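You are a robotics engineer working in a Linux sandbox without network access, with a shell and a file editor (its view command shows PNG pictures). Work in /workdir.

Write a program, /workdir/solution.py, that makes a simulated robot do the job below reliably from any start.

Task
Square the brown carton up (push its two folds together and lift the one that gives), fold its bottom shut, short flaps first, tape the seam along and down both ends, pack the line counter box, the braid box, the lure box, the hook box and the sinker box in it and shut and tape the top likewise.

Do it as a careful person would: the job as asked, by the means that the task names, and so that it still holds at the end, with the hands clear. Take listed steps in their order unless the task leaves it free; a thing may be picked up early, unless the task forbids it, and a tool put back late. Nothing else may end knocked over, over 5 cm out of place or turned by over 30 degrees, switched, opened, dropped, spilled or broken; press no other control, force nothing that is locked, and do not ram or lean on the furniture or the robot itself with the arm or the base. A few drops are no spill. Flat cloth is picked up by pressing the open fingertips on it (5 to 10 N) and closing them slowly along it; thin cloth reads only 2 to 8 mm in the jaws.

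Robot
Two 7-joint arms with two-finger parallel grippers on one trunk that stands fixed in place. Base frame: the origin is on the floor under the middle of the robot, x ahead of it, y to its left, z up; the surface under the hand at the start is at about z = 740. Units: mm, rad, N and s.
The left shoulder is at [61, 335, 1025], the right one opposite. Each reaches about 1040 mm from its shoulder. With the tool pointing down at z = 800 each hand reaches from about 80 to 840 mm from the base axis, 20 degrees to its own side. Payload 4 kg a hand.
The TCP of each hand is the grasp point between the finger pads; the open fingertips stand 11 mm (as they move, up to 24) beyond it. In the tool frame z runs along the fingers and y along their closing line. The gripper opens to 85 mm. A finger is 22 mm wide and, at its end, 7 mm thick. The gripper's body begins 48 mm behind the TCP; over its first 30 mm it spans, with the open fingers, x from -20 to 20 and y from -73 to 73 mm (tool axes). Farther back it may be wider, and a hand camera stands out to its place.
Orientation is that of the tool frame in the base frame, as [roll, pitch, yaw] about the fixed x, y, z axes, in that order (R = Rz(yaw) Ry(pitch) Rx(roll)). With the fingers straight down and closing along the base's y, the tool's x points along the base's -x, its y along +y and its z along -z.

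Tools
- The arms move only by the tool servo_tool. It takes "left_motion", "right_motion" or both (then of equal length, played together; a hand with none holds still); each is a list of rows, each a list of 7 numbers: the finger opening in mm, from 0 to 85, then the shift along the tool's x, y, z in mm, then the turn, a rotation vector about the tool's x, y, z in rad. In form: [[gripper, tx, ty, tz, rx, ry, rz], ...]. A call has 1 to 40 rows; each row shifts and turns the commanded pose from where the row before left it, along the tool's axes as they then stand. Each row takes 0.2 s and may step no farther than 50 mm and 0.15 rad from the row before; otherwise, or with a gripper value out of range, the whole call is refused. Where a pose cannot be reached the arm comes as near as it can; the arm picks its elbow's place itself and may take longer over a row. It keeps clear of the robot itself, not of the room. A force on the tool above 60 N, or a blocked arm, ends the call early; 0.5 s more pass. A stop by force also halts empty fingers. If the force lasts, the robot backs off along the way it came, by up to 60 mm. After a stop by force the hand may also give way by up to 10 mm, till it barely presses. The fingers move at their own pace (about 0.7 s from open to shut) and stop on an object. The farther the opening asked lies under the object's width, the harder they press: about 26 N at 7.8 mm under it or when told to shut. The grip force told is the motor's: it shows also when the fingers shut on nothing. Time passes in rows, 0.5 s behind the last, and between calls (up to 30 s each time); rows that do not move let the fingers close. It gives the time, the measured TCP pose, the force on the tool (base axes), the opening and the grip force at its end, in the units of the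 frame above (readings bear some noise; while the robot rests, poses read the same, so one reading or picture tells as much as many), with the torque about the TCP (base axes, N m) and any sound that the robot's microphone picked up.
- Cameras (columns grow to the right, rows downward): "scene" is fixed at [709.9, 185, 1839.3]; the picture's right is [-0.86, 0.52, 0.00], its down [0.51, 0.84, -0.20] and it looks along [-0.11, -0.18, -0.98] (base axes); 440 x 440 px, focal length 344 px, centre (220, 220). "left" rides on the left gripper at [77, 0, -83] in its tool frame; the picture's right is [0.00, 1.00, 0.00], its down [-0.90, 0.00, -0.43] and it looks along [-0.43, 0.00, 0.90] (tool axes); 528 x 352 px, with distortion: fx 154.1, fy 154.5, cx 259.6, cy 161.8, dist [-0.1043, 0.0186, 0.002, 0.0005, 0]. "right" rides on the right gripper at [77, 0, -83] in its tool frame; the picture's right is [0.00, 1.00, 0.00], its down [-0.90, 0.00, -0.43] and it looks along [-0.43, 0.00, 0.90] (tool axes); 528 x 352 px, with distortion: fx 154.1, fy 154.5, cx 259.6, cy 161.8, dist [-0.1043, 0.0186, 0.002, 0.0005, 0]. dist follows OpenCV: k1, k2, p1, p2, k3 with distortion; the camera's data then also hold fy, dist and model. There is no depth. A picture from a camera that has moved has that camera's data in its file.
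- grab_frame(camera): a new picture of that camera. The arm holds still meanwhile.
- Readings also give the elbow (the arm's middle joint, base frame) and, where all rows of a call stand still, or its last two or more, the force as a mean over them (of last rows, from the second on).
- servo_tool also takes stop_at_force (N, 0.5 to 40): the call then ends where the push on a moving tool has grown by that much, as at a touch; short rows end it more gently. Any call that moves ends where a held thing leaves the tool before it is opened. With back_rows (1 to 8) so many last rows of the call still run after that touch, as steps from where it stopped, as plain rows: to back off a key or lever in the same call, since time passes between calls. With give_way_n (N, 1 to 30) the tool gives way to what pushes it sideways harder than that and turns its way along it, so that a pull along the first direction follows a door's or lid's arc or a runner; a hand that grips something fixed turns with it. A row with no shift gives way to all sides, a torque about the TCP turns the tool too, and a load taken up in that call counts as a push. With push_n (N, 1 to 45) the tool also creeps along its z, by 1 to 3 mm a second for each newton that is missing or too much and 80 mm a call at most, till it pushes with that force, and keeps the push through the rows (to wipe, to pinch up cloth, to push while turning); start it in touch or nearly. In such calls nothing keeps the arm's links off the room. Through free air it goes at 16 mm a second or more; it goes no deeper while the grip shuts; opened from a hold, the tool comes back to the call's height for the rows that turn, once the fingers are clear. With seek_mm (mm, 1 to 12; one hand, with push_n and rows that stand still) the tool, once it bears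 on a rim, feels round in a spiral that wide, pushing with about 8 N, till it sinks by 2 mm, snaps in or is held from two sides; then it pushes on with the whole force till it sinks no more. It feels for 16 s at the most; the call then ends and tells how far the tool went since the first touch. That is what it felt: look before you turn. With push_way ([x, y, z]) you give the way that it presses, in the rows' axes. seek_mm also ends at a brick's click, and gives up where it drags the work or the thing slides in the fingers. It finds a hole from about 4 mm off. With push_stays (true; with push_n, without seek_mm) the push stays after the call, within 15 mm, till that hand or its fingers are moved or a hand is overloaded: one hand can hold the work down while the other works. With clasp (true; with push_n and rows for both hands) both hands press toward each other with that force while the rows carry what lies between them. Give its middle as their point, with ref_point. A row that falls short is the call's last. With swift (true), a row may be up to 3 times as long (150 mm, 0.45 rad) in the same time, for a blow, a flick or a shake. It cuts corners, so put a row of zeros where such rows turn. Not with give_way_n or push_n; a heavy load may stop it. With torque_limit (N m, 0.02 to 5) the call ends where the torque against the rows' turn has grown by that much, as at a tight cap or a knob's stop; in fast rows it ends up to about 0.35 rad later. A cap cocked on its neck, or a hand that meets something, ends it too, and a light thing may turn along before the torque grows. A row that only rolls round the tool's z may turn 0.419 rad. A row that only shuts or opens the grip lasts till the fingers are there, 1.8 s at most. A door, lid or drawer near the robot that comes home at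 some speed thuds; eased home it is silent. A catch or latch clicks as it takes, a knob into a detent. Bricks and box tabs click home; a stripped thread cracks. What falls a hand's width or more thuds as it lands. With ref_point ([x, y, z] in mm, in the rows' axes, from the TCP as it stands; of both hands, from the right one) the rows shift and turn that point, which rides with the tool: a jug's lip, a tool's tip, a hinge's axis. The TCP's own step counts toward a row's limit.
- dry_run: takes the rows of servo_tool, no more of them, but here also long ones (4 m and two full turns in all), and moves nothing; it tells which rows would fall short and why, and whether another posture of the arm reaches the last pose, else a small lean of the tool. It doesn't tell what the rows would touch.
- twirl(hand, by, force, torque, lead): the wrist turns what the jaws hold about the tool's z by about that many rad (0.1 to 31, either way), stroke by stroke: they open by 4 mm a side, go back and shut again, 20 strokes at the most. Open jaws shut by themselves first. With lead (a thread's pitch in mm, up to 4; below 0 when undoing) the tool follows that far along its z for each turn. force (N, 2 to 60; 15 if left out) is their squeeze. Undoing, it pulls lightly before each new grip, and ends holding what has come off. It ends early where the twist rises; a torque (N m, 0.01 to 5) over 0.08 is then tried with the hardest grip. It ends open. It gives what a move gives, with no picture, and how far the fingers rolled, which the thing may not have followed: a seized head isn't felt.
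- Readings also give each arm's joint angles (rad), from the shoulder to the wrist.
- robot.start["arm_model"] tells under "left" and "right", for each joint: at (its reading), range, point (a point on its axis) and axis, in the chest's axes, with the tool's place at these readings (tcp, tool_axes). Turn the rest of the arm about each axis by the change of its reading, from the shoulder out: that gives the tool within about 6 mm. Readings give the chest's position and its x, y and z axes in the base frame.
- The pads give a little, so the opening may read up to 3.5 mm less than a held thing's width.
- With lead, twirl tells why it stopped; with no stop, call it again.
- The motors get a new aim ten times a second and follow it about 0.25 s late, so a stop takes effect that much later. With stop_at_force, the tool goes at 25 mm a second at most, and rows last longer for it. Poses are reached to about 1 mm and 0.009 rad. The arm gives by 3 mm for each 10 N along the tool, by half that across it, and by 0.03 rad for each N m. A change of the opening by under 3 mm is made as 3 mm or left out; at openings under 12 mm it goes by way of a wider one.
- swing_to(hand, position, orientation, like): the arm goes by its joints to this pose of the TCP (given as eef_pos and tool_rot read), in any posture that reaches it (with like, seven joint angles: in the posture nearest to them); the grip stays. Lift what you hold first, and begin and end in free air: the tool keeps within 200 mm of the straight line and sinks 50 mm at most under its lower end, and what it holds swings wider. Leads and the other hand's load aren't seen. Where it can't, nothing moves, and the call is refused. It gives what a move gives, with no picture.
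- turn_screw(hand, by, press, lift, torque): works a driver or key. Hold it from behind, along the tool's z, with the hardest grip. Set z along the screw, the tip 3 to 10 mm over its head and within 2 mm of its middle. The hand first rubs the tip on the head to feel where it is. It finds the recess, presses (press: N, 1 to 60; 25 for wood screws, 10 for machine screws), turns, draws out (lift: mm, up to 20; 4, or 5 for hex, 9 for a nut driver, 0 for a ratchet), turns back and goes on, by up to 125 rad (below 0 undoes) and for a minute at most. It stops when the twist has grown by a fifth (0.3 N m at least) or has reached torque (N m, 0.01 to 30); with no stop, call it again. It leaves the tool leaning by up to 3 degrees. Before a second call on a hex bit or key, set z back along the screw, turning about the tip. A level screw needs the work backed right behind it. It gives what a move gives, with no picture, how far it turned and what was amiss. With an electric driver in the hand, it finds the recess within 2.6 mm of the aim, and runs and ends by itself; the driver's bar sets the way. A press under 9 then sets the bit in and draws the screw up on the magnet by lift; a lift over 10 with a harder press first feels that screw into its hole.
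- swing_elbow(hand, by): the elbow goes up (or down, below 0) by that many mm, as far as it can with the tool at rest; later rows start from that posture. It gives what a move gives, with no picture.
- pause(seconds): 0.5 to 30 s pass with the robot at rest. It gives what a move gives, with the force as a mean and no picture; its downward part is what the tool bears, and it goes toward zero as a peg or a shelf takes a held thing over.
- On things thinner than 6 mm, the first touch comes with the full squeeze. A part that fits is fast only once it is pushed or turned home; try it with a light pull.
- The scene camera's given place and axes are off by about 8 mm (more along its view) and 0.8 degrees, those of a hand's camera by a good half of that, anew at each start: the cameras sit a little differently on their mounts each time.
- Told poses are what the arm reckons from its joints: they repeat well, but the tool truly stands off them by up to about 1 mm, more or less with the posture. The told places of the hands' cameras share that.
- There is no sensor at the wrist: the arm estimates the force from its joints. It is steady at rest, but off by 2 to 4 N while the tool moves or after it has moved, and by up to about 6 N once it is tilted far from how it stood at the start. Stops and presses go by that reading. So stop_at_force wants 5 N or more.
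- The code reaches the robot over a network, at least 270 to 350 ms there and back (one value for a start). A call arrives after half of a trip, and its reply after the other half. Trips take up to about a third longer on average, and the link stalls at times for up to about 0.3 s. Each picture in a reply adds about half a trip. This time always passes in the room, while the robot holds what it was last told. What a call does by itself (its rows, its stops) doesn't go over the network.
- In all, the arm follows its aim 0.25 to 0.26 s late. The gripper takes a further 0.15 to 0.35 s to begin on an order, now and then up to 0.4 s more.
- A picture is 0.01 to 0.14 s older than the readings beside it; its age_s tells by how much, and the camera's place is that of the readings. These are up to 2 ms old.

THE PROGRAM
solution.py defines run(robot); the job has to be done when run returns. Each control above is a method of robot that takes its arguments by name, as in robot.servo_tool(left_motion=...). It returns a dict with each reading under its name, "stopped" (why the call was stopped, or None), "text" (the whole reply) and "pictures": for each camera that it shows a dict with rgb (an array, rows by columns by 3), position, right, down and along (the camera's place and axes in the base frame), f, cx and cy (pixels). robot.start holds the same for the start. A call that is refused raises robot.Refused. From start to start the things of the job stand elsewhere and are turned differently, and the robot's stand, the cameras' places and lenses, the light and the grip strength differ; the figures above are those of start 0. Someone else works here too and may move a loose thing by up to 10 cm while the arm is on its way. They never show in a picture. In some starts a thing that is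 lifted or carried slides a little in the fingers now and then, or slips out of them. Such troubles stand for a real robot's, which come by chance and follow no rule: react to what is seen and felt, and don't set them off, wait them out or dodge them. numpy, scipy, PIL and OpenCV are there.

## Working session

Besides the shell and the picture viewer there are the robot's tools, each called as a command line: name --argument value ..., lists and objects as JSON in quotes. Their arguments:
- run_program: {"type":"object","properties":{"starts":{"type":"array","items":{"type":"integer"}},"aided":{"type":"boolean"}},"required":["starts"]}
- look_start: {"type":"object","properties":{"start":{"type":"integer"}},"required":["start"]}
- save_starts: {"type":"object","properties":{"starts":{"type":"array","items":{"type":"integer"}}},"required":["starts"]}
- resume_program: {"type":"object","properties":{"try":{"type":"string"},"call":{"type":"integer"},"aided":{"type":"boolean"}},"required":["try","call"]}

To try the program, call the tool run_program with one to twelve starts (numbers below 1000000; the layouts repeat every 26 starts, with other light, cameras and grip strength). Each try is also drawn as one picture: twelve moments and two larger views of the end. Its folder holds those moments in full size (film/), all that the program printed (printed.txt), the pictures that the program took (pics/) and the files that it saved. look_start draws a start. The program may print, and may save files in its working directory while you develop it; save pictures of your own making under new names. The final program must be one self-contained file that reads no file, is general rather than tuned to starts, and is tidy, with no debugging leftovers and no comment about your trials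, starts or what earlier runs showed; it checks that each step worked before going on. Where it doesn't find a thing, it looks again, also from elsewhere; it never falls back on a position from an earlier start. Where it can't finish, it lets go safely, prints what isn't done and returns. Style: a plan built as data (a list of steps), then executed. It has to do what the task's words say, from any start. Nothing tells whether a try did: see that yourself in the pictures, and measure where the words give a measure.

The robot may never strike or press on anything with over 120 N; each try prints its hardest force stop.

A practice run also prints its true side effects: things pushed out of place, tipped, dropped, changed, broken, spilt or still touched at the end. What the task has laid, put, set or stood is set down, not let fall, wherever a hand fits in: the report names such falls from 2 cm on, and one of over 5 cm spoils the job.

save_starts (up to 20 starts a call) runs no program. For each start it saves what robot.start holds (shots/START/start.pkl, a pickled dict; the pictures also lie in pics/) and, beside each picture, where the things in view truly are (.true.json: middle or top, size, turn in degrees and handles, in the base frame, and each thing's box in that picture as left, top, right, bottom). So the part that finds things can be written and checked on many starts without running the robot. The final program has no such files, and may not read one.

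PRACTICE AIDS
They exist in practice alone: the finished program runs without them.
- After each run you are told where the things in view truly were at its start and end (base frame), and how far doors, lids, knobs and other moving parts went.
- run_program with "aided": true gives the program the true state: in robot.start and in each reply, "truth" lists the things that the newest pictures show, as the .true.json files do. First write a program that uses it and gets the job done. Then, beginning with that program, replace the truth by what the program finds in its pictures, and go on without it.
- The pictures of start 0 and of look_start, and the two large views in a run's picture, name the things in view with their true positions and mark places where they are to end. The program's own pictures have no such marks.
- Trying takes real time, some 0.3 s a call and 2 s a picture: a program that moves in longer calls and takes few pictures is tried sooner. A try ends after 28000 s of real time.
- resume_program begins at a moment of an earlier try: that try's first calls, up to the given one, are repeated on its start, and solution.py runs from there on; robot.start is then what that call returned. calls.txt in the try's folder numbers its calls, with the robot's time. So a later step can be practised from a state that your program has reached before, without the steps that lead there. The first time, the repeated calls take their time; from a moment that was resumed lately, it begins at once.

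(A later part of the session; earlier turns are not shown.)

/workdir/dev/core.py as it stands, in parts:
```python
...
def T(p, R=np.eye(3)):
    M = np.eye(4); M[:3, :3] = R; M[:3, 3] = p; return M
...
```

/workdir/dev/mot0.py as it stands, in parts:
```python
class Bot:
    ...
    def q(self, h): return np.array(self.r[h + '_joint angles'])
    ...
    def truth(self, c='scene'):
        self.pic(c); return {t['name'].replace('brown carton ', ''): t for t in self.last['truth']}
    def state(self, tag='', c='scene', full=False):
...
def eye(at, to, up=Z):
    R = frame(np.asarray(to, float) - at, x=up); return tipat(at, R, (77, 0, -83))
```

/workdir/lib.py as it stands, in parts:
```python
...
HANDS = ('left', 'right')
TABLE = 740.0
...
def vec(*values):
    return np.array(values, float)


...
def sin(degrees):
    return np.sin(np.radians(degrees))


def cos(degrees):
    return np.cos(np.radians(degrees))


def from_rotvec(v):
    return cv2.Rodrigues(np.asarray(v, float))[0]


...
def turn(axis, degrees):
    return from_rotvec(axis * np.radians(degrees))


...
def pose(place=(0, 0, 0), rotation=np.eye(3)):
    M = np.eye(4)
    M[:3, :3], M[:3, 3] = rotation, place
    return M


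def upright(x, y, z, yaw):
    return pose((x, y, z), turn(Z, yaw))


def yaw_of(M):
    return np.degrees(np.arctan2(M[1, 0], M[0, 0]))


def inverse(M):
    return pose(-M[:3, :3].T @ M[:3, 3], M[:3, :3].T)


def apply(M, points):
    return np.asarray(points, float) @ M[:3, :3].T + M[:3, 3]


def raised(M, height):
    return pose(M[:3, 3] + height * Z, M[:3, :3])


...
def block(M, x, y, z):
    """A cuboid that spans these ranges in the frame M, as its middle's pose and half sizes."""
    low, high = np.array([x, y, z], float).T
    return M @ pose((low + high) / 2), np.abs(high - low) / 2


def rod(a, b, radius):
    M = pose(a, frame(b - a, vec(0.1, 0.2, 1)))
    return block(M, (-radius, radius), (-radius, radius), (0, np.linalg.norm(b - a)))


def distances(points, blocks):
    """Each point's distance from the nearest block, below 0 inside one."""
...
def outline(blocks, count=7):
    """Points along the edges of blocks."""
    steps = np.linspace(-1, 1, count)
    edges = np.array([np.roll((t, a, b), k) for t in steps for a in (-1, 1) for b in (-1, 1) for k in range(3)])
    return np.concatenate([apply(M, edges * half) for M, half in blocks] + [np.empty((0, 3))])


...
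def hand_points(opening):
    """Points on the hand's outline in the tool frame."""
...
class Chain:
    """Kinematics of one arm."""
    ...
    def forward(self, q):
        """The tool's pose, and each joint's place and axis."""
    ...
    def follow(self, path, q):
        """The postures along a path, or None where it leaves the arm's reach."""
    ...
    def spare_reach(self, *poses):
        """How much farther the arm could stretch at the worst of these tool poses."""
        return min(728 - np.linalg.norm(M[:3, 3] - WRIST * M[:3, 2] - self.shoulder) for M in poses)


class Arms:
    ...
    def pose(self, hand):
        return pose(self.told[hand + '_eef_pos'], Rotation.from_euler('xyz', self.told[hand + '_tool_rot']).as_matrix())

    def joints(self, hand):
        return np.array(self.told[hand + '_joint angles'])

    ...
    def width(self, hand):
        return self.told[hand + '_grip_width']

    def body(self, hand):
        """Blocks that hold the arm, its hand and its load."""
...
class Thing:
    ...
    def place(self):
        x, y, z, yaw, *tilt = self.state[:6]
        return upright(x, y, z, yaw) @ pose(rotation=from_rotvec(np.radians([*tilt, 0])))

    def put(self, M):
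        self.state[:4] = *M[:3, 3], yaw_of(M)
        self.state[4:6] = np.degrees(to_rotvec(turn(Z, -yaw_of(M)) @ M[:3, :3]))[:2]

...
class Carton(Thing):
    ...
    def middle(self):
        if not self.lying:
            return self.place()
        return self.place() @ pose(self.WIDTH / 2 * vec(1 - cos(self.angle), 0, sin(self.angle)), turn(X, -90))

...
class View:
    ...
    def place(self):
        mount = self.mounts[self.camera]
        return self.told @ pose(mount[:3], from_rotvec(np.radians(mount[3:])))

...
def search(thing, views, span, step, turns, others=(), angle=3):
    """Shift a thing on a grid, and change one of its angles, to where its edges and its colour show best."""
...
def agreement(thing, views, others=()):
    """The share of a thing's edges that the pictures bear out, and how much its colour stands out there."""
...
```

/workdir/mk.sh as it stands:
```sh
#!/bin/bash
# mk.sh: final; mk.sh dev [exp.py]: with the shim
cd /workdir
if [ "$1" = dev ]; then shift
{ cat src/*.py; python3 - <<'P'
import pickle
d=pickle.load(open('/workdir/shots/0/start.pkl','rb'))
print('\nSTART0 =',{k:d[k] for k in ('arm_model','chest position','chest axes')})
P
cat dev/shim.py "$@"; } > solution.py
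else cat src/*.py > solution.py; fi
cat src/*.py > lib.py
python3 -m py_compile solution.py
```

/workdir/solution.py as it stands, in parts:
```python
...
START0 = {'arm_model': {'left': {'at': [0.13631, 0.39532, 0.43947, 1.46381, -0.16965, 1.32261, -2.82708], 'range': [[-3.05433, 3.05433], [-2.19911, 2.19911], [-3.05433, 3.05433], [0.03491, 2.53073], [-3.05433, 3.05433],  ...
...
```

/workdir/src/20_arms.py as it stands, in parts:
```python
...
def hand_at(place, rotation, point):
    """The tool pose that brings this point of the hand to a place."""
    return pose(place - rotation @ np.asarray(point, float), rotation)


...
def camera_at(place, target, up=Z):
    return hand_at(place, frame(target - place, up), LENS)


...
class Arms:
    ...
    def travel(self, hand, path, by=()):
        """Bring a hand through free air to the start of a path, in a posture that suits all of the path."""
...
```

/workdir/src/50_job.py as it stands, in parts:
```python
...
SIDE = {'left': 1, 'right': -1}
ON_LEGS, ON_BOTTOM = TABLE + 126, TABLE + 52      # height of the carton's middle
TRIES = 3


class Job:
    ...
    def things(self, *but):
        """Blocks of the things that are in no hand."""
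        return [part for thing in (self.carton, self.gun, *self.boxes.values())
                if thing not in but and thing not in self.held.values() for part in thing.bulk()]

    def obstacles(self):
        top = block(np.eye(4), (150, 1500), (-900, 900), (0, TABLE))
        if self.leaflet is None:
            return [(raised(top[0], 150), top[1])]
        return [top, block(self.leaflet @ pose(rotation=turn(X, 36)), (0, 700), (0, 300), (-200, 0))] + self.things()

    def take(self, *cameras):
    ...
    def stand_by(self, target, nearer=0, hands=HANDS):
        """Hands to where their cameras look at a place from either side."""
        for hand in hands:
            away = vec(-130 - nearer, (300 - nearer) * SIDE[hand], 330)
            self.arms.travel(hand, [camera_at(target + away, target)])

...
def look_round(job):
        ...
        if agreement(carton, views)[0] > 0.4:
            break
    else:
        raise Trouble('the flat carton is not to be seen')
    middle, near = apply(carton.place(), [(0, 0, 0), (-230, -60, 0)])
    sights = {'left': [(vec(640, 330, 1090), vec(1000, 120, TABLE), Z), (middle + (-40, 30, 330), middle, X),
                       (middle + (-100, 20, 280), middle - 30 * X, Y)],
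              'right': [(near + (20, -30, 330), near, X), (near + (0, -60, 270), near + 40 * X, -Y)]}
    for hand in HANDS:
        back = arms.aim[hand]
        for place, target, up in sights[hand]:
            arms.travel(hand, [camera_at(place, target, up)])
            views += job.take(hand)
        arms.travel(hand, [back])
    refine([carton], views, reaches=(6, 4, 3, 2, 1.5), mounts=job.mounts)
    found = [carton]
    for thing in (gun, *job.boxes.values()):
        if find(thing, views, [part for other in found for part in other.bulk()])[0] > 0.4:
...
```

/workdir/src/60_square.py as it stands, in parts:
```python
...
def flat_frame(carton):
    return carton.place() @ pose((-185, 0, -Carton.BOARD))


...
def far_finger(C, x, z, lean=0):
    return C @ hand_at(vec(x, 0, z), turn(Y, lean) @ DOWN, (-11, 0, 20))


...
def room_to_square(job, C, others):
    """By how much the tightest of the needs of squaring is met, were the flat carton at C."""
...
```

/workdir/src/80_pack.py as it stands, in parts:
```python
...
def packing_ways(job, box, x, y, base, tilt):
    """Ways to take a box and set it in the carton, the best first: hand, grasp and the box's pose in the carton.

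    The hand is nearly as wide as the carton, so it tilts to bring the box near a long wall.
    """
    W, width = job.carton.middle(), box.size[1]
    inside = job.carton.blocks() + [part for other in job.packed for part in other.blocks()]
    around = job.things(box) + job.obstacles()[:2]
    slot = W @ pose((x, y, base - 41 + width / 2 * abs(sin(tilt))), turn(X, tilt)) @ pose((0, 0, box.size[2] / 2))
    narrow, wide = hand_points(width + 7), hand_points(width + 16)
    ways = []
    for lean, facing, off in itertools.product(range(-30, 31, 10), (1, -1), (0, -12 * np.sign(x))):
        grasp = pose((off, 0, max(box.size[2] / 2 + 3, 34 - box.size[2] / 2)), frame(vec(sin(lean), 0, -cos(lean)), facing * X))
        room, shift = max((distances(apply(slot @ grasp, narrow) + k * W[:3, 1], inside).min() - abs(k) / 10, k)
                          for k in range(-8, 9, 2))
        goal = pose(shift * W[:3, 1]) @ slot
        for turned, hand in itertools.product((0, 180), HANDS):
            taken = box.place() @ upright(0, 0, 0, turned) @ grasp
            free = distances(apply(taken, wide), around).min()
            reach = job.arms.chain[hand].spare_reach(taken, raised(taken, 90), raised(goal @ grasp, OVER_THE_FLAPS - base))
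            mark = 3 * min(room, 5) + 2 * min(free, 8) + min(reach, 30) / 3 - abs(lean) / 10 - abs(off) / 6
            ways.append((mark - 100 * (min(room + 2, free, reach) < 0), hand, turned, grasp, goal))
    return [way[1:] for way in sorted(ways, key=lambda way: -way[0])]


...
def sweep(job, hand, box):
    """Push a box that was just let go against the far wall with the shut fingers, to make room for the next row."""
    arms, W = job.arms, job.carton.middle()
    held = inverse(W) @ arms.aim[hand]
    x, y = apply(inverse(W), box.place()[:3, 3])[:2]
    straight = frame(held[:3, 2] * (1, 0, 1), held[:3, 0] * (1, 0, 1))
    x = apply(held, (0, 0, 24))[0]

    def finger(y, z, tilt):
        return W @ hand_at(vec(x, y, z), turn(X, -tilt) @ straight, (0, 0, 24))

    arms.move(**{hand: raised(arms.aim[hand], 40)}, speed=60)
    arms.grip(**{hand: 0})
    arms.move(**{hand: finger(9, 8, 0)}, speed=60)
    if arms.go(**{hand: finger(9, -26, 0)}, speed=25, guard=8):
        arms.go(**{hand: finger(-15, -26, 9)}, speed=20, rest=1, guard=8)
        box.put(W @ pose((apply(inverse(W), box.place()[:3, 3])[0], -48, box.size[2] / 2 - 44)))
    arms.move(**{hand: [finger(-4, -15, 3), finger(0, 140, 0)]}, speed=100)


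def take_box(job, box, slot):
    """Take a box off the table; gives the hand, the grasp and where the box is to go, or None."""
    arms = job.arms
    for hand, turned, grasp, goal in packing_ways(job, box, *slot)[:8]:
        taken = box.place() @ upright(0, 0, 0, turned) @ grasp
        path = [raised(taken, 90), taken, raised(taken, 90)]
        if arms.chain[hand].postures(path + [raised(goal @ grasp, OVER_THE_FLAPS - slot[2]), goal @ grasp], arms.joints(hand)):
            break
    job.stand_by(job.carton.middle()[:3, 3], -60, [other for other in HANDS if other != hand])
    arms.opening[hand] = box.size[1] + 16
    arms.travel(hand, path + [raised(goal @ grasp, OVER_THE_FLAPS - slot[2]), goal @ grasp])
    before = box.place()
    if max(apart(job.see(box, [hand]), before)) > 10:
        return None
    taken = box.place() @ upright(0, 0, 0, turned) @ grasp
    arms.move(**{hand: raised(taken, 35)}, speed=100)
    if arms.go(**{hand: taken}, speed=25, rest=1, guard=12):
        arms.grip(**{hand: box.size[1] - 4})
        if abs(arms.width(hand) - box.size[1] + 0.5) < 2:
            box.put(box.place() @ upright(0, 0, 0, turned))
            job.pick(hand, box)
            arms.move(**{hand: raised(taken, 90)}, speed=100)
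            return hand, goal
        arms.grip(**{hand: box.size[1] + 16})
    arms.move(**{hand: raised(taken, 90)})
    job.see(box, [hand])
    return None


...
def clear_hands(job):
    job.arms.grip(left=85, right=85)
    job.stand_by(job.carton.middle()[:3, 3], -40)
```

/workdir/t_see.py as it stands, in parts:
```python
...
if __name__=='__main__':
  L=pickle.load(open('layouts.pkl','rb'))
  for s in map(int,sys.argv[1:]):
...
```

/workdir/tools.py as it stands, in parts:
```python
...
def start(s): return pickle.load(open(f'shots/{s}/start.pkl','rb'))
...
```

```bash
cd /workdir; cat > dev/shim.py <<'E'

# ================= dev shim
import pickle, base64, time, traceback
np.set_printoptions(precision=1, suppress=True, linewidth=200, sign=' ')
FIRST, LAST, STATE, OVERRIDE = 0, 99, None, True
class Dev: log=None; truth={}; calls=0; pics=0; looks=[]; step=-1; states={}; t=0; worst={}
def LOG(*a): print(*a, file=Dev.log, flush=True)
def I(v): return ' '.join('%.0f' % x for x in np.ravel(v))
class Proxy:
    def __init__(s, r):
        s._r=r; s.Refused=r.Refused; s.start=dict(r.start)
        if 'left_eef_pos' not in s.start: s.start=dict(r.pause(seconds=0.5)); Dev.calls+=1
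        for k in START0: s.start.setdefault(k, START0[k])
    def __getattr__(s, n):
        f=getattr(s._r, n)
        def g(**k):
            Dev.calls+=1
            try: r=f(**k)
            except s.Refused as e:
                LOG(Dev.calls, n, 'REFUSED', str(e)[:120]); raise
            if n=='grab_frame':
                r['pictures'][k['camera']]['number']=Dev.pics; Dev.pics+=1
                Dev.truth.update({t['name'].replace('brown carton ',''): t for t in r.get('truth', [])})
            elif n=='dry_run':
                if 'would fall short: row' in r['text']: LOG(Dev.calls,'dry', re.search(r'would fall short: (.{0,70})', r['text']).group(1))
            else:
                Dev.t=r['time_s']; hs=[h for h in HANDS if h+'_motion' in k or k.get('hand')==h] or HANDS
                fr=traceback.extract_stack(); who=[x for x in fr if x.name not in ('g','go','move','grip','travel','glide','swing','wait','stand_by','roll','squeeze')][-1]
                x=[l for l in r['text'].split('\n') if 'heard' in l or 'out of reach' in l]
                LOG(Dev.calls, '%.0fs'%r['time_s'], n[:5], who.name, *['%s %s F %s g%.1f'%(h[0].upper(), I(r[h+'_eef_pos']), I(r[h+'_force']), r[h+'_grip_width']) for h in hs], ('STOP '+r['stopped'][:90]) if r['stopped'] else '', *[l[:110] for l in x])
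            return r
        return g
def model_points(al):
    a = np.radians(al); w = vec(-np.cos(a), 0, np.sin(a)); o = vec(np.sin(a), 0, np.cos(a)); P = {}
    for nm, c, h in (('front', vec(110, 0, -2), 51), ('back', vec(110, 0, 2) + 150 * w, 51), ('right', 75 * w - 2 * o, 47), ('left', vec(220, 0, 0) + 75 * w + 2 * o, 47)):
        P[nm + ' bottom flap'] = c + h * Y; P[nm + ' top flap'] = c - h * Y
    P['right wall'] = vec(0, 0, 0); P['back wall'] = 150 * w; P['left wall'] = 150 * w + 220 * X
    return P, w
def true_carton(c):
    t=Dev.truth; al=[t[k]['now'] if k!='back wall' else 180-t[k]['now'] for k in t if k.endswith('wall')]
    al=al[0] if al else getattr(Dev,'al',90); Dev.al=al
    P,w=model_points(al); ks=[k for k in P if k in t]
    if len(ks)<3: return None
    A,B=np.array([P[k] for k in ks]),np.array([t[k]['pivot'] for k in ks])
    u,sv,vt=np.linalg.svd((B-B.mean(0)).T@(A-A.mean(0))); R=u@np.diag([1,1,np.linalg.det(u@vt)])@vt
    if sv[1]<500: return None
    F=pose(B.mean(0)-R@A.mean(0),R); s=c.state.copy()
    if c.lying:
        M=F@pose((35,0,0)); s[[0,1,3,6]]=M[0,3],M[1,3],yaw_of(M),al
        return s, np.degrees(np.arccos(min(1,R[2,2])))
    K=F@pose(P['left wall']/2); x=K[:3,0]*np.sign(K[:3,0]@c.place()[:3,0]); W=upright(*K[:3,3],np.degrees(np.arctan2(x[1],x[0])))
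    d=W[:3,:3].T@R@w; d*=np.sign(d[1]); s[:7]=*W[:3,3],yaw_of(W),0,0,np.degrees(np.arctan2(d[1],d[0]))
    for k in ks:
        if k.endswith('flap'):
            p=apply(inverse(W),t[k]['pivot']); side=(0 if p[0]>0 else 2) if abs(p[0])>90 else (1 if p[1]>0 else 3)
            s[(7 if p[2]>0 else 11)+side]=t[k]['now']
    return s, np.degrees(np.arccos(min(1,abs(R[2,1]))))
def snapshot(job): return pickle.dumps({k:(v.__dict__ if isinstance(v,Thing) else {n:b.__dict__ for n,b in v.items()} if k=='boxes' else [b.name for b in v] if k=='packed' else {h:b.name for h,b in v.items()} if k=='held' else v) for k,v in job.__dict__.items() if k not in ('robot','arms')})
def restore(job, data):
    d=pickle.loads(data); job.carton.__dict__.update(d.pop('carton')); job.gun.__dict__.update(d.pop('gun'))
    for n,b in d.pop('boxes').items(): job.boxes[n].__dict__.update({k:v for k,v in b.items() if k!='paint'})
    all_={t.name:t for t in (job.carton,job.gun,*job.boxes.values())}
    job.packed=[all_[n] for n in d.pop('packed')]; job.held={h:all_[n] for h,n in d.pop('held').items()}; job.__dict__.update(d)
_take,_sc,_sight,_held=Job.take,Job.sight_carton,Job.sight,see_held
def take(job,*cameras):
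    Dev.truth={}; n=Dev.pics; V=_take(job,*cameras); arms=job.arms.body('left')+job.arms.body('right')
    for i,v in enumerate(V): v.meta=(v.camera,n+i,arms)
    Dev.looks.append(dict(kind='take',step=Dev.step,views=[v.meta for v in V],job=snapshot(job),truth=dict(Dev.truth))); Dev.last=V
    return V
def sight_carton(job,views,unknown):
    c=job.carton; rec=Dev.looks[-1]; rec.update(kind='carton',unknown=unknown); t0=time.process_time(); ok=_sc(job,views,unknown); t=true_carton(c)
    msg='  SEE carton #%d %s %.0fs a%.2f  %s | %s'%(len(Dev.looks)-1,'' if ok else 'FAIL',time.process_time()-t0,agreement(c,views)[0],I(c.state[[0,1,3]]),I(c.state[6:11]))
    if t:
        rec['true']=t[0]; e=c.state-t[0]; e[:2]=e[:2]@turn(Z,c.state[3])[:2,:2]; big=max(np.abs(e[:2]).max()/5,abs(e[3])/2.5,abs(e[6])/5,np.abs(e[7:11]).max()/9)
        msg+=' err %s | %s tilt %.0f %s'%(e[[0,1,3]],I(e[6:11]),t[1],'BAD' if big>1 else '')
        if OVERRIDE and (big>1 or not ok): c.state[:]=t[0]; ok=True; print('bad carton look',len(Dev.looks)-1,'step',Dev.step)
    LOG(msg); return ok
def thing_error(b):
    t=Dev.truth.get(b.name)
    if not t or not isinstance(b,Box): return None
    M=b.place(); return np.r_[(M[:3,3]-t['centre'])@M[:3,:3],(yaw_of(M)-t['yaw']+90)%180-90,t.get('tilt',0)]
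def sight(job,thing,views):
    Dev.looks[-1].update(kind='thing',name=thing.name); t0=time.process_time(); ok=_sight(job,thing,views); e=thing_error(thing)
    LOG('  SEE %s #%d %s %.0fs a%s %s'%(thing.name,len(Dev.looks)-1,'' if ok else 'FAIL',time.process_time()-t0,I(100*np.array(agreement(thing,views,job.things(thing,*job.packed)))),thing.state[[0,1,3]]),'' if e is None else 'err %s'%e)
    if OVERRIDE and e is not None and (not ok or np.abs(e[[0,1,3]]).max()>5):
        t=Dev.truth[thing.name]; thing.put(upright(*t['centre'],t['yaw'])); ok=True; print('bad box look',len(Dev.looks)-1)
    return ok
def see_held(job,hand,*a):
    g=job.grasp[hand].copy(); r=_held(job,hand,*a); th=job.held[hand]; Dev.looks[-1].update(kind='held',hand=hand,args=a); t=Dev.truth.get(th.name)
    LOG('  SEE held #%d'%(len(Dev.looks)-1),th.name,'gone' if r is None else (th.state[:6],I(100*np.array(agreement(th,Dev.last)))),t and ('true centre in fit',apply(inverse(th.place()),t['centre']),'in nominal',apply(inverse(job.arms.pose(hand)@g),t['centre'])) )
    return r
Job.take,Job.sight_carton,Job.sight=take,sight_carton,sight
def after_step(job):
    if Dev.step==0:
        Dev.truth={k:v for l in Dev.looks for k,v in l['truth'].items()}; t=true_carton(job.carton)
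        LOG('  mounts',*[np.round(m,1) for m in job.mounts.values()]); LOG('  gun',job.gun.state[[0,1,3]])
        if t: LOG('  flat err',(job.carton.state-t[0])[[0,1,3]],*[(b.name[:2],None if thing_error(b) is None else thing_error(b)[[0,1,3]]) for b in job.boxes.values()])
    if job.packed and Dev.truth:
        LOG('  inside',*['%s %s y%.0f t%s;'%(b.name[:2],I(apply(inverse(job.carton.middle()),t['centre'])),(t['yaw']-job.carton.state[3]+90)%180-90,t.get('tilt')) for b in job.packed for t in [Dev.truth.get(b.name)] if t])
def extra(job): pass
def run(robot):
    Dev.log=open('log.txt','w'); job=Job(Proxy(robot)); Dev.job=job
    if STATE:
        st=pickle.loads(base64.b64decode(STATE)); restore(job,st['job']); job.arms.opening=st['opening']; job.arms.aim=st['aim']; job.arms.load=st['load']; Dev.calls+=st['calls']
        job.arms.chain={h:Chain(st['model'],h) for h in HANDS}; model=st['model']
    else: model={k:job.robot.start[k] for k in START0}
    try:
        for Dev.step,(name,step,*details) in list(enumerate(PLAN))[FIRST:LAST+1]:
            LOG('==== %d %s'%(Dev.step,name)); step(job,*details); after_step(job)
            Dev.states[Dev.step+1]=dict(job=snapshot(job),opening=dict(job.arms.opening),aim=dict(job.arms.aim),load=dict(job.arms.load),calls=Dev.calls,model=model)
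        extra(job); print('done',Dev.step)
    except Exception as e:
        print('FAILED step',Dev.step,repr(e)[:200]); LOG(traceback.format_exc())
    pickle.dump(dict(looks=Dev.looks,states=Dev.states),open('dev.pkl','wb'))
E
cat > res.py <<'E'
# res.py run_folder first [last] [exp]: builds a resume program, prints the call to resume from
import sys,pickle,base64,subprocess
st=pickle.load(open(f'runs/{sys.argv[1]}/dev.pkl','rb'))['states'][int(sys.argv[2])]
open('/tmp/res.py','w').write(f"FIRST,LAST={sys.argv[2]},{sys.argv[3] if len(sys.argv)>3 else 99}\nSTATE={base64.b64encode(pickle.dumps(st))!r}\n")
subprocess.run(['./mk.sh','dev','/tmp/res.py']+sys.argv[4:]); print('resume at call',st['calls'])
E
cat > fake.py <<'E'
import sys,time,pickle,traceback
import lib, tools
from lib import *
np.set_printoptions(precision=0,suppress=True,linewidth=200)
L=pickle.load(open('layouts.pkl','rb'))
class Refused(Exception): pass
class Fake:
    Refused=Refused
    def __init__(s,n):
        s.start=tools.start(n); s.ch={h:Chain(s.start,h) for h in HANDS}; s.q={h:np.array(s.start[h+'_joint angles']) for h in HANDS}; s.g=dict.fromkeys(HANDS,85.); s.notes={}; s.n=0; s.sw=0
        s.M={h:s.ch[h].forward(s.q[h])[0] for h in HANDS}; s.job=None
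    def reply(s,text=''):
        r=dict(stopped=None,text=text)
        for h in HANDS:
            M=s.M[h]; g=s.g[h]
            if g==0 and h=='left' and (s.job.held.get(h) is s.job.gun or (M[2,3]<790 and np.linalg.norm(M[:3,3]-s.job.gun.place()[:3,3])<200 and M[2,2]>-0.7)): g=22.4
            if g in (48,34,40) : g+=3.2
            r.update({h+'_eef_pos':M[:3,3].copy(),h+'_tool_rot':Rotation.from_matrix(M[:3,:3]).as_euler('xyz'),h+'_joint angles':s.q[h],h+'_force':[0,0,0],h+'_grip_width':g})
        return r
    def low(s,key,v):
        who=[x for x in traceback.extract_stack() if x.filename.endswith('lib.py') and x.name not in ('go','move','grip','travel','glide','swing','wait','roll','squeeze')][-1]
        k=(s.step,who.name,key); s.notes[k]=min(v,s.notes.get(k,999))
    def check(s,h):
        j=s.job
        if j.leaflet is None: return
        M,P,_=s.ch[h].forward(s.q[h]); hp=apply(s.M[h],hand_points(s.g[h])); arm=np.vstack([np.linspace(P[2],P[3],4),np.linspace(P[3],P[5],7)])
        busy=[t for t in j.boxes.values() if np.linalg.norm(t.place()[:3,3]-M[:3,3])<60 and s.step>8]+([j.gun] if np.linalg.norm(j.gun.place()[:3,3]-M[:3,3])<230 and M[2,2]>-0.7 else [])
        B=j.things(j.carton,*busy,*j.packed)+j.obstacles()[1:2]
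        v=distances(hp,B).min()
        if v<2: s.low(h[0]+' hand-thing',v)
        if hp[:,2].min()<741: s.low(h[0]+' table',hp[:,2].min()-740)
        v=min(distances(arm,j.obstacles()).min()-48,distances(hp[-80:],j.things() if not j.carton.lying and not 8<=s.step<=8 else B).min()+5)
        if v<2: s.low(h[0]+' arm-thing',v)
        o=HANDS[1-HANDS.index(h)]; Po=s.ch[o].forward(s.q[o])[1]; Mo=s.M[o]
        OB=[rod(Po[1],Po[3],48),rod(Po[3],Po[5],42),block(Mo,(-38,38),(-38,38),(-345,-80)),block(Mo,(-56,99),(-22,22),(-116,-80)),block(Mo,(-18,18),(-65,65),(-85,-20))]
        pts=np.vstack([hp,apply(s.M[h],outline(j.arms.load[h],4))])
        v=min(distances(pts,OB).min(),distances(arm,OB).min()-45)
        if v<10: s.low('arm-arm',v)
    def play(s,k,real):
        s.n+=1; q=dict(s.q); M=dict(s.M); n=len(next(v for a,v in k.items() if a.endswith('_motion')))
        for i in range(n):
            for h in HANDS:
                if h+'_motion' in k:
                    r=k[h+'_motion'][i]; N=M[h]@pose(r[1:4],from_rotvec(r[4:]))
                    if real: assert np.linalg.norm(r[1:4])<=50.01 and np.linalg.norm(r[4:])<=0.1501
                    t=s.ch[h].follow([M[h],N],q[h])
                    if t is None:
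                        if real: s.low(h[0]+' REACH',s.ch[h].spare_reach(N))
                        return 'would fall short: row out of reach'
                    q[h],M[h]=t[-1],N
                    if real:
                        s.q[h],s.M[h],s.g[h]=q[h],N,r[0]
                        if i%3==0 or i==n-1: s.check(h)
        return 'heard: snap'
    def servo_tool(s,**k): return s.reply(s.play(k,True))
    def dry_run(s,**k): return dict(text=s.play(k,False))
    def pause(s,seconds): return s.reply()
    def swing_to(s,hand,position,orientation,like):
        s.sw+=1; s.q[hand]=np.array(like); s.M[hand]=pose(position,Rotation.from_euler('xyz',orientation).as_matrix()); return s.reply()
def sight_carton(job,views,unknown):
    if unknown.get(6)==(2,26): job.carton.state[6]=14
    return True
Job.take=lambda job,*c:[]; Job.sight_carton=sight_carton; Job.sight=lambda *a:True
lib.see_held=lambda job,hand,*a: inverse(job.grasp[hand])
_t=lib.taped
def taped(job): _t.__globals__['min']=lambda *a,**k:(min(*a,**k) if a[0]!=[] else 1); return _t(job)
lib.taped=lambda job:taped(job)
for n in map(int,sys.argv[1:]):
    t0=time.time(); f=Fake(n); job=f.job=Job(f); l=L[n]; f.step=0; info=[]
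    job.stand_by(vec(600,60,780))
    job.carton.put(upright(*l['o'],744,l['yaw'])@pose((185,0,0))); job.gun.put(upright(*l['hub'][:2],769,l['hub'][2])); job.gun_home=job.gun.place()
    for k,b in job.boxes.items():
        c,y,_=l['boxes'].get(k,((300,0),0,0)); b.put(upright(*c,b.state[2],y))
    job.edge=upright(*l['edge'][0],740,l['edge'][1]); job.leaflet=upright(*l['leaf'][0],740,l['leaf'][1]+180)
    job.leaflet=job.leaflet@pose((apply(inverse(job.leaflet),job.gun.place()[:3,3])[0]+130,0,0))
    try:
        for f.step,(name,step,*d) in list(enumerate(PLAN))[1:]:
            c0=job.carton.state[[0,1,3]].copy(); g0=job.gun.state[[0,1,3]].copy(); step(job,*d)
            if f.step==1: info.append('slide %s r%.0f'%(job.carton.state[[0,1,3]]-c0,room_to_square(job,flat_frame(job.carton),outline(job.things(job.carton),9))))
            if f.step==2: info.append('gun %s'%((job.gun.state[[0,1,3]]-g0+180)%360-180))
            if f.step in (4,8): info.append('%s'%job.carton.state[[0,1,3]])
    except Trouble as e: info.append('TROUBLE %d %s in %s'%(f.step,e,[x.name+':%d'%x.lineno for x in traceback.extract_tb(e.__traceback__)][1:-1]))
    print(n,*info,'calls',f.n,'sw',f.sw,'%.0fs'%(time.time()-t0),'\n     ',*['%d %s %s %.0f;'%(*k,v) for k,v in f.notes.items()],flush=True)
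E
./mk.sh dev; timeout 550 python fake.py 4 2>&1 | tail -20
```

```text
                         ~~~~~^^^^^
  File "/workdir/fake.py", line 66, in taped
    def taped(job): _t.__globals__['min']=lambda *a,**k:(min(*a,**k) if a[0]!=[] else 1); return _t(job)
                                                                                                 ~~^^^^^
  File "/workdir/lib.py", line 1457, in taped
    job.arms.travel(hand, [eye])
    ~~~~~~~~~~~~~~~^^^^^^^^^^^^^
  File "/workdir/lib.py", line 354, in travel
    if self.glide(hand, path, by) or self.swing(hand, path):
       ~~~~~~~~~~^^^^^^^^^^^^^^^^
  File "/workdir/lib.py", line 372, in glide
    if lead is None or not self.clear(hand, lead):
                           ~~~~~~~~~~^^^^^^^^^^^^
  File "/workdir/lib.py", line 348, in clear
    room.append(min(distances(apply(M, shape), blocks).min(), distances(arm, blocks).min() - 48))
                ~~~^^^^^^^^^^^^^^^^^^^^^^^^^^^^^^^^^^^^^^^^^^^^^^^^^^^^^^^^^^^^^^^^^^^^^^^^^^^^^
  File "/workdir/fake.py", line 66, in <lambda>
    def taped(job): _t.__globals__['min']=lambda *a,**k:(min(*a,**k) if a[0]!=[] else 1); return _t(job)
                                                                        ^^^^^^^^
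ValueError: The truth value of an empty array is ambiguous. Use `array.size > 0` to check that an array is not empty.
```

```bash
cd /workdir; python - <<'E'
s=open('fake.py').read()
a=s.index('_t=lib.taped'); b=s.index('for n in map')
s=s[:a]+'lib.tape_shows=lambda *a:1\n'+s[b:]
s=s.replace("Job.take=lambda job,*c:[];","Job.take=lambda job,*c:[0,0];")
open('fake.py','w').write(s)
E
wc -l src/*; export OMP_NUM_THREADS=1 OPENBLAS_NUM_THREADS=1; (timeout 550 python fake.py 4 0 > /tmp/o1 2>&1 & timeout 550 python fake.py 21 11 > /tmp/o2 2>&1; wait); tail -n 12 /tmp/o1 /tmp/o2
```

```text
  127 src/10_geometry.py
  270 src/20_arms.py
  119 src/30_things.py
  275 src/40_sight.py
  179 src/50_job.py
  185 src/60_square.py
  353 src/70_shut.py
  114 src/80_pack.py
   42 src/90_plan.py
 1664 total
==> /tmp/o1 <==
4 slide [0. 0. 0.] r11 gun [0. 0. 0.] [590. 140.  90.] [590. 140.  90.] TROUBLE 11 the left arm finds no way to [ 428. -128.  864.] in ['pack:1595', 'take_box:1571'] calls 138 sw 7 7s 
      3 pop_open l table 0; 3 overbend l table -3;
0 slide [-83.  46.  15.] r-8 gun [ 0.  0. 20.] [630. 160. 100.] [650. 170.  90.] TROUBLE 9 a move ended early (out of reach) in ['pack:1613', 'sweep:1558'] calls 132 sw 9 12s 
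      3 pop_open l table 0; 3 overbend l table -3; 9 sweep r REACH -14;

==> /tmp/o2 <==
21 slide [-17. -25.   5.] r-5 gun [-62.  42.  22.] [670.  70.  95.] [690.  70.  90.] TROUBLE 17 the left arm finds no way to [841. 206. 809.] in ['push_gun_home:1320', 'shove_gun:1278'] calls 243 sw 10 16s 
      3 pop_open l table 0; 3 overbend l table -3;
11 slide [-27.  17.  10.] r-2 gun [-90.  44.  14.] [670.  60. 100.] [690.  50.  95.] TROUBLE 9 a move ended early (out of reach) in ['pack:1613', 'sweep:1558'] calls 134 sw 9 9s 
      3 pop_open l table -0; 3 overbend l table -4; 9 sweep r REACH -17;
```

```bash
cd /workdir; python - <<'E'
def sub(p,*pairs):
    s=open(p).read()
    for a,b in pairs:
        assert a in s,a
        s=s.replace(a,b)
    open(p,'w').write(s)
open('ed.py','w').write('''def sub(p,*pairs):
    p='/workdir/'+p; s=open(p).read()
    for a,b in pairs:
        assert a in s,a
        s=s.replace(a,b)
    open(p,'w').write(s)
''')
sub('src/60_square.py',("hand_at(vec(x, 0, z), turn(Y, lean)","hand_at(vec(x, 0, z + max(lean, 0) / 5), turn(Y, lean)"))
sub('src/50_job.py',('''        return [top, block(self.leaflet @ pose(rotation=turn(X, 36)), (0, 700), (0, 300), (-200, 0))] + self.things()
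''','''        return self.room() + self.things()

    def room(self):
        """The table, the sloping leaflet and the wall behind it."""
        return [TABLE_TOP, block(self.leaflet @ pose(rotation=turn(X, 36)), (0, 700), (0, 300), (-200, 0)),
                block(self.leaflet, (-900, 1200), (260, 500), (0, 1200))]
'''),('''        top = block(np.eye(4), (150, 1500), (-900, 900), (0, TABLE))
''',''),("[(raised(top[0], 150), top[1])]","[(raised(TABLE_TOP[0], 150), TABLE_TOP[1])]"),
("TRIES = 3\n","TABLE_TOP = block(np.eye(4), (150, 1500), (-900, 900), (0, TABLE))\nTRIES = 3\n"),
('''    def sight_carton(''','''    def park(self, hand):
        """A hand out of the other's way, with its camera still on the carton."""
        self.arms.travel(hand, [camera_at(vec(380, 90 + 440 * SIDE[hand], 1130), vec(600, 90, TABLE))])

    def sight_carton('''))
sub('src/80_pack.py',("job.obstacles()[:2]","job.room()"),
("job.stand_by(job.carton.middle()[:3, 3], -60, [other for other in HANDS if other != hand])","job.park(HANDS[1 - HANDS.index(hand)])"),
("[finger(-4, -15, 3), finger(0, 140, 0)]","[finger(-11, -20, 9), finger(-26, 140, 16)]"),
("    job.stand_by(job.carton.middle()[:3, 3], -40)","    for hand in HANDS:\n        job.park(hand)"),
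("    x, y = apply(inverse(W), box.place()[:3, 3])[:2]\n",""))
E
./mk.sh dev; export OMP_NUM_THREADS=1 OPENBLAS_NUM_THREADS=1; (timeout 550 python fake.py $(seq 0 12) > /tmp/o1 2>&1 & timeout 550 python fake.py $(seq 13 25) > /tmp/o2 2>&1; wait); cat /tmp/o1 /tmp/o2 | grep -v '^ *$' | sed 's/  */ /g; s/\. / /g; s/\.\]/]/g' | cut -c1-230
```

```text
0 slide [-83 46 15] r-8 gun [ 0 0 20] [630 160 100] [650 170 90] TROUBLE 12 the left arm finds no way to [631 230 971] in ['pack:1608'] calls 180 sw 12 17s 
1 slide [-26 43 5] r8 gun [0 0 0] [640 60 95] [620 110 90] calls 243 sw 11 11s 
2 slide [-1 41 30] r6 gun [ 0 0 21] [640 50 95] [650 50 90] calls 253 sw 13 13s 
3 slide [0 0 0] r22 gun [0 0 3] [510 120 90] [510 120 90] TROUBLE 11 the right arm finds no way to [678 -30 864] in ['pack:1603', 'take_box:1579'] calls 146 sw 11 9s 
4 slide [0 0 0] r11 gun [0 0 0] [590 140 90] [590 140 90] calls 227 sw 13 11s 
5 slide [0 0 0] r-0 gun [0 0 0] [620 150 90] [620 150 90] TROUBLE 12 the left arm finds no way to [386 -27 864] in ['pack:1603', 'take_box:1579'] calls 153 sw 13 10s 
6 slide [-52 -31 0] r8 gun [ 0 0 14] [580 200 90] [580 200 90] calls 246 sw 16 12s 
7 slide [-14 14 10] r8 gun [0 0 4] [640 80 95] [630 70 90] TROUBLE 12 the left arm finds no way to [611 130 971] in ['pack:1608'] calls 179 sw 7 8s 
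8 slide [0 0 0] r-3 gun [0 0 0] TROUBLE 4 the left arm finds no way to [451 209 896] in ['stand_up:1149'] calls 29 sw 0 2s 
9 slide [0 0 0] r22 gun [0 0 0] [620 200 90] [610 190 95] TROUBLE 10 the left arm finds no way to [623 227 978] in ['pack:1608'] calls 122 sw 9 7s 
10 slide [-14 14 5] r5 gun [0 0 4] [640 150 90] [640 140 90] TROUBLE 9 the left arm finds no way to [657 92 982] in ['pack:1608'] calls 125 sw 10 8s 
11 slide [-27 17 10] r-2 gun [-90 44 14] [670 60 100] TROUBLE 8 the right arm finds no way to [ 701 -116 892] in ['turn_over:1505'] calls 106 sw 6 10s 
 3 overbend l table 1;
12 slide [-26 66 20] r7 gun [0 0 0] [640 60 95] [650 70 90] TROUBLE 12 the left arm finds no way to [ 751 -156 864] in ['pack:1603', 'take_box:1579'] calls 167 sw 9 11s 
 11 take_box arm-arm 4;
13 slide [-9 5 0] r5 gun [-39 23 20] [600 -10 85] TROUBLE 7 the left arm finds no way to [ 579 -196 1097] in ['tape_seam:1477', 'run_tape:1421', 'fetch_gun:1373'] calls 92 sw 7 6s 
14 slide [0 0 5] r7 gun [0 0 0] [630 110 90] [630 110 90] TROUBLE 11 the left arm finds no way to [352 -39 864] in ['pack:1603', 'take_box:1579'] calls 152 sw 9 8s 
15 slide [ 0 0 15] r7 gun [0 0 7] [640 80 95] [640 80 90] TROUBLE 13 the left arm finds no way to [366 -54 864] in ['pack:1603', 'take_box:1579'] calls 184 sw 11 9s 
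 3 overbend l table 1;
16 slide [0 0 5] r9 gun [-64 39 21] [630 10 90] [650 50 90] TROUBLE 11 the right arm finds no way to [631 20 971] in ['pack:1608'] calls 162 sw 9 8s 
 7 run_tape arm-arm -4;
17 slide [0 0 0] r-2 gun [ 0 0 19] [650 120 95] [660 120 90] TROUBLE 11 the left arm finds no way to [641 90 971] in ['pack:1608'] calls 151 sw 10 9s 
18 slide [-51 16 -15] r5 gun [ 0 0 12] [640 140 90] [650 150 85] TROUBLE 13 the left arm finds no way to [ 537 -132 864] in ['pack:1603', 'take_box:1579'] calls 191 sw 14 12s 
19 slide [ 0 0 15] r7 gun [0 0 6] [650 60 95] [650 60 90] TROUBLE 13 the left arm finds no way to [385 4 864] in ['pack:1603', 'take_box:1579'] calls 189 sw 10 10s 
 3 overbend l table 1;
20 slide [-19 40 0] r5 gun [0 0 0] TROUBLE 4 a move ended early (out of reach) in ['stand_up:1156'] calls 43 sw 1 2s 
 4 stand_up l REACH 317;
21 slide [-17 -25 5] r-5 gun [-62 42 22] [670 70 95] [690 70 90] TROUBLE 17 the left arm finds no way to [841 206 809] in ['push_gun_home:1329', 'shove_gun:1287'] calls 244 sw 11 18s 
22 slide [-28 31 5] r5 gun [0 0 0] [630 150 90] [640 100 90] calls 239 sw 17 12s 
23 slide [12 16 0] r14 gun [0 0 2] [600 130 90] [600 130 90] calls 247 sw 15 13s 
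24 slide [-14 2 15] r6 gun [-44 24 10] [600 -20 80] [680 50 95] TROUBLE 17 the left arm finds no way to [822 88 809] in ['push_gun_home:1329', 'shove_gun:1287'] calls 248 sw 7 11s 
 3 overbend l table 1;
25 slide [-109 24 5] r-6 gun [-44 33 20] [670 110 100] TROUBLE 5 a move ended early (out of reach) in ['fold_short_flaps:1222'] calls 62 sw 5 9s 
 3 pop_open r hand-thing -4; 5 fold_short_flaps r REACH -11;
```

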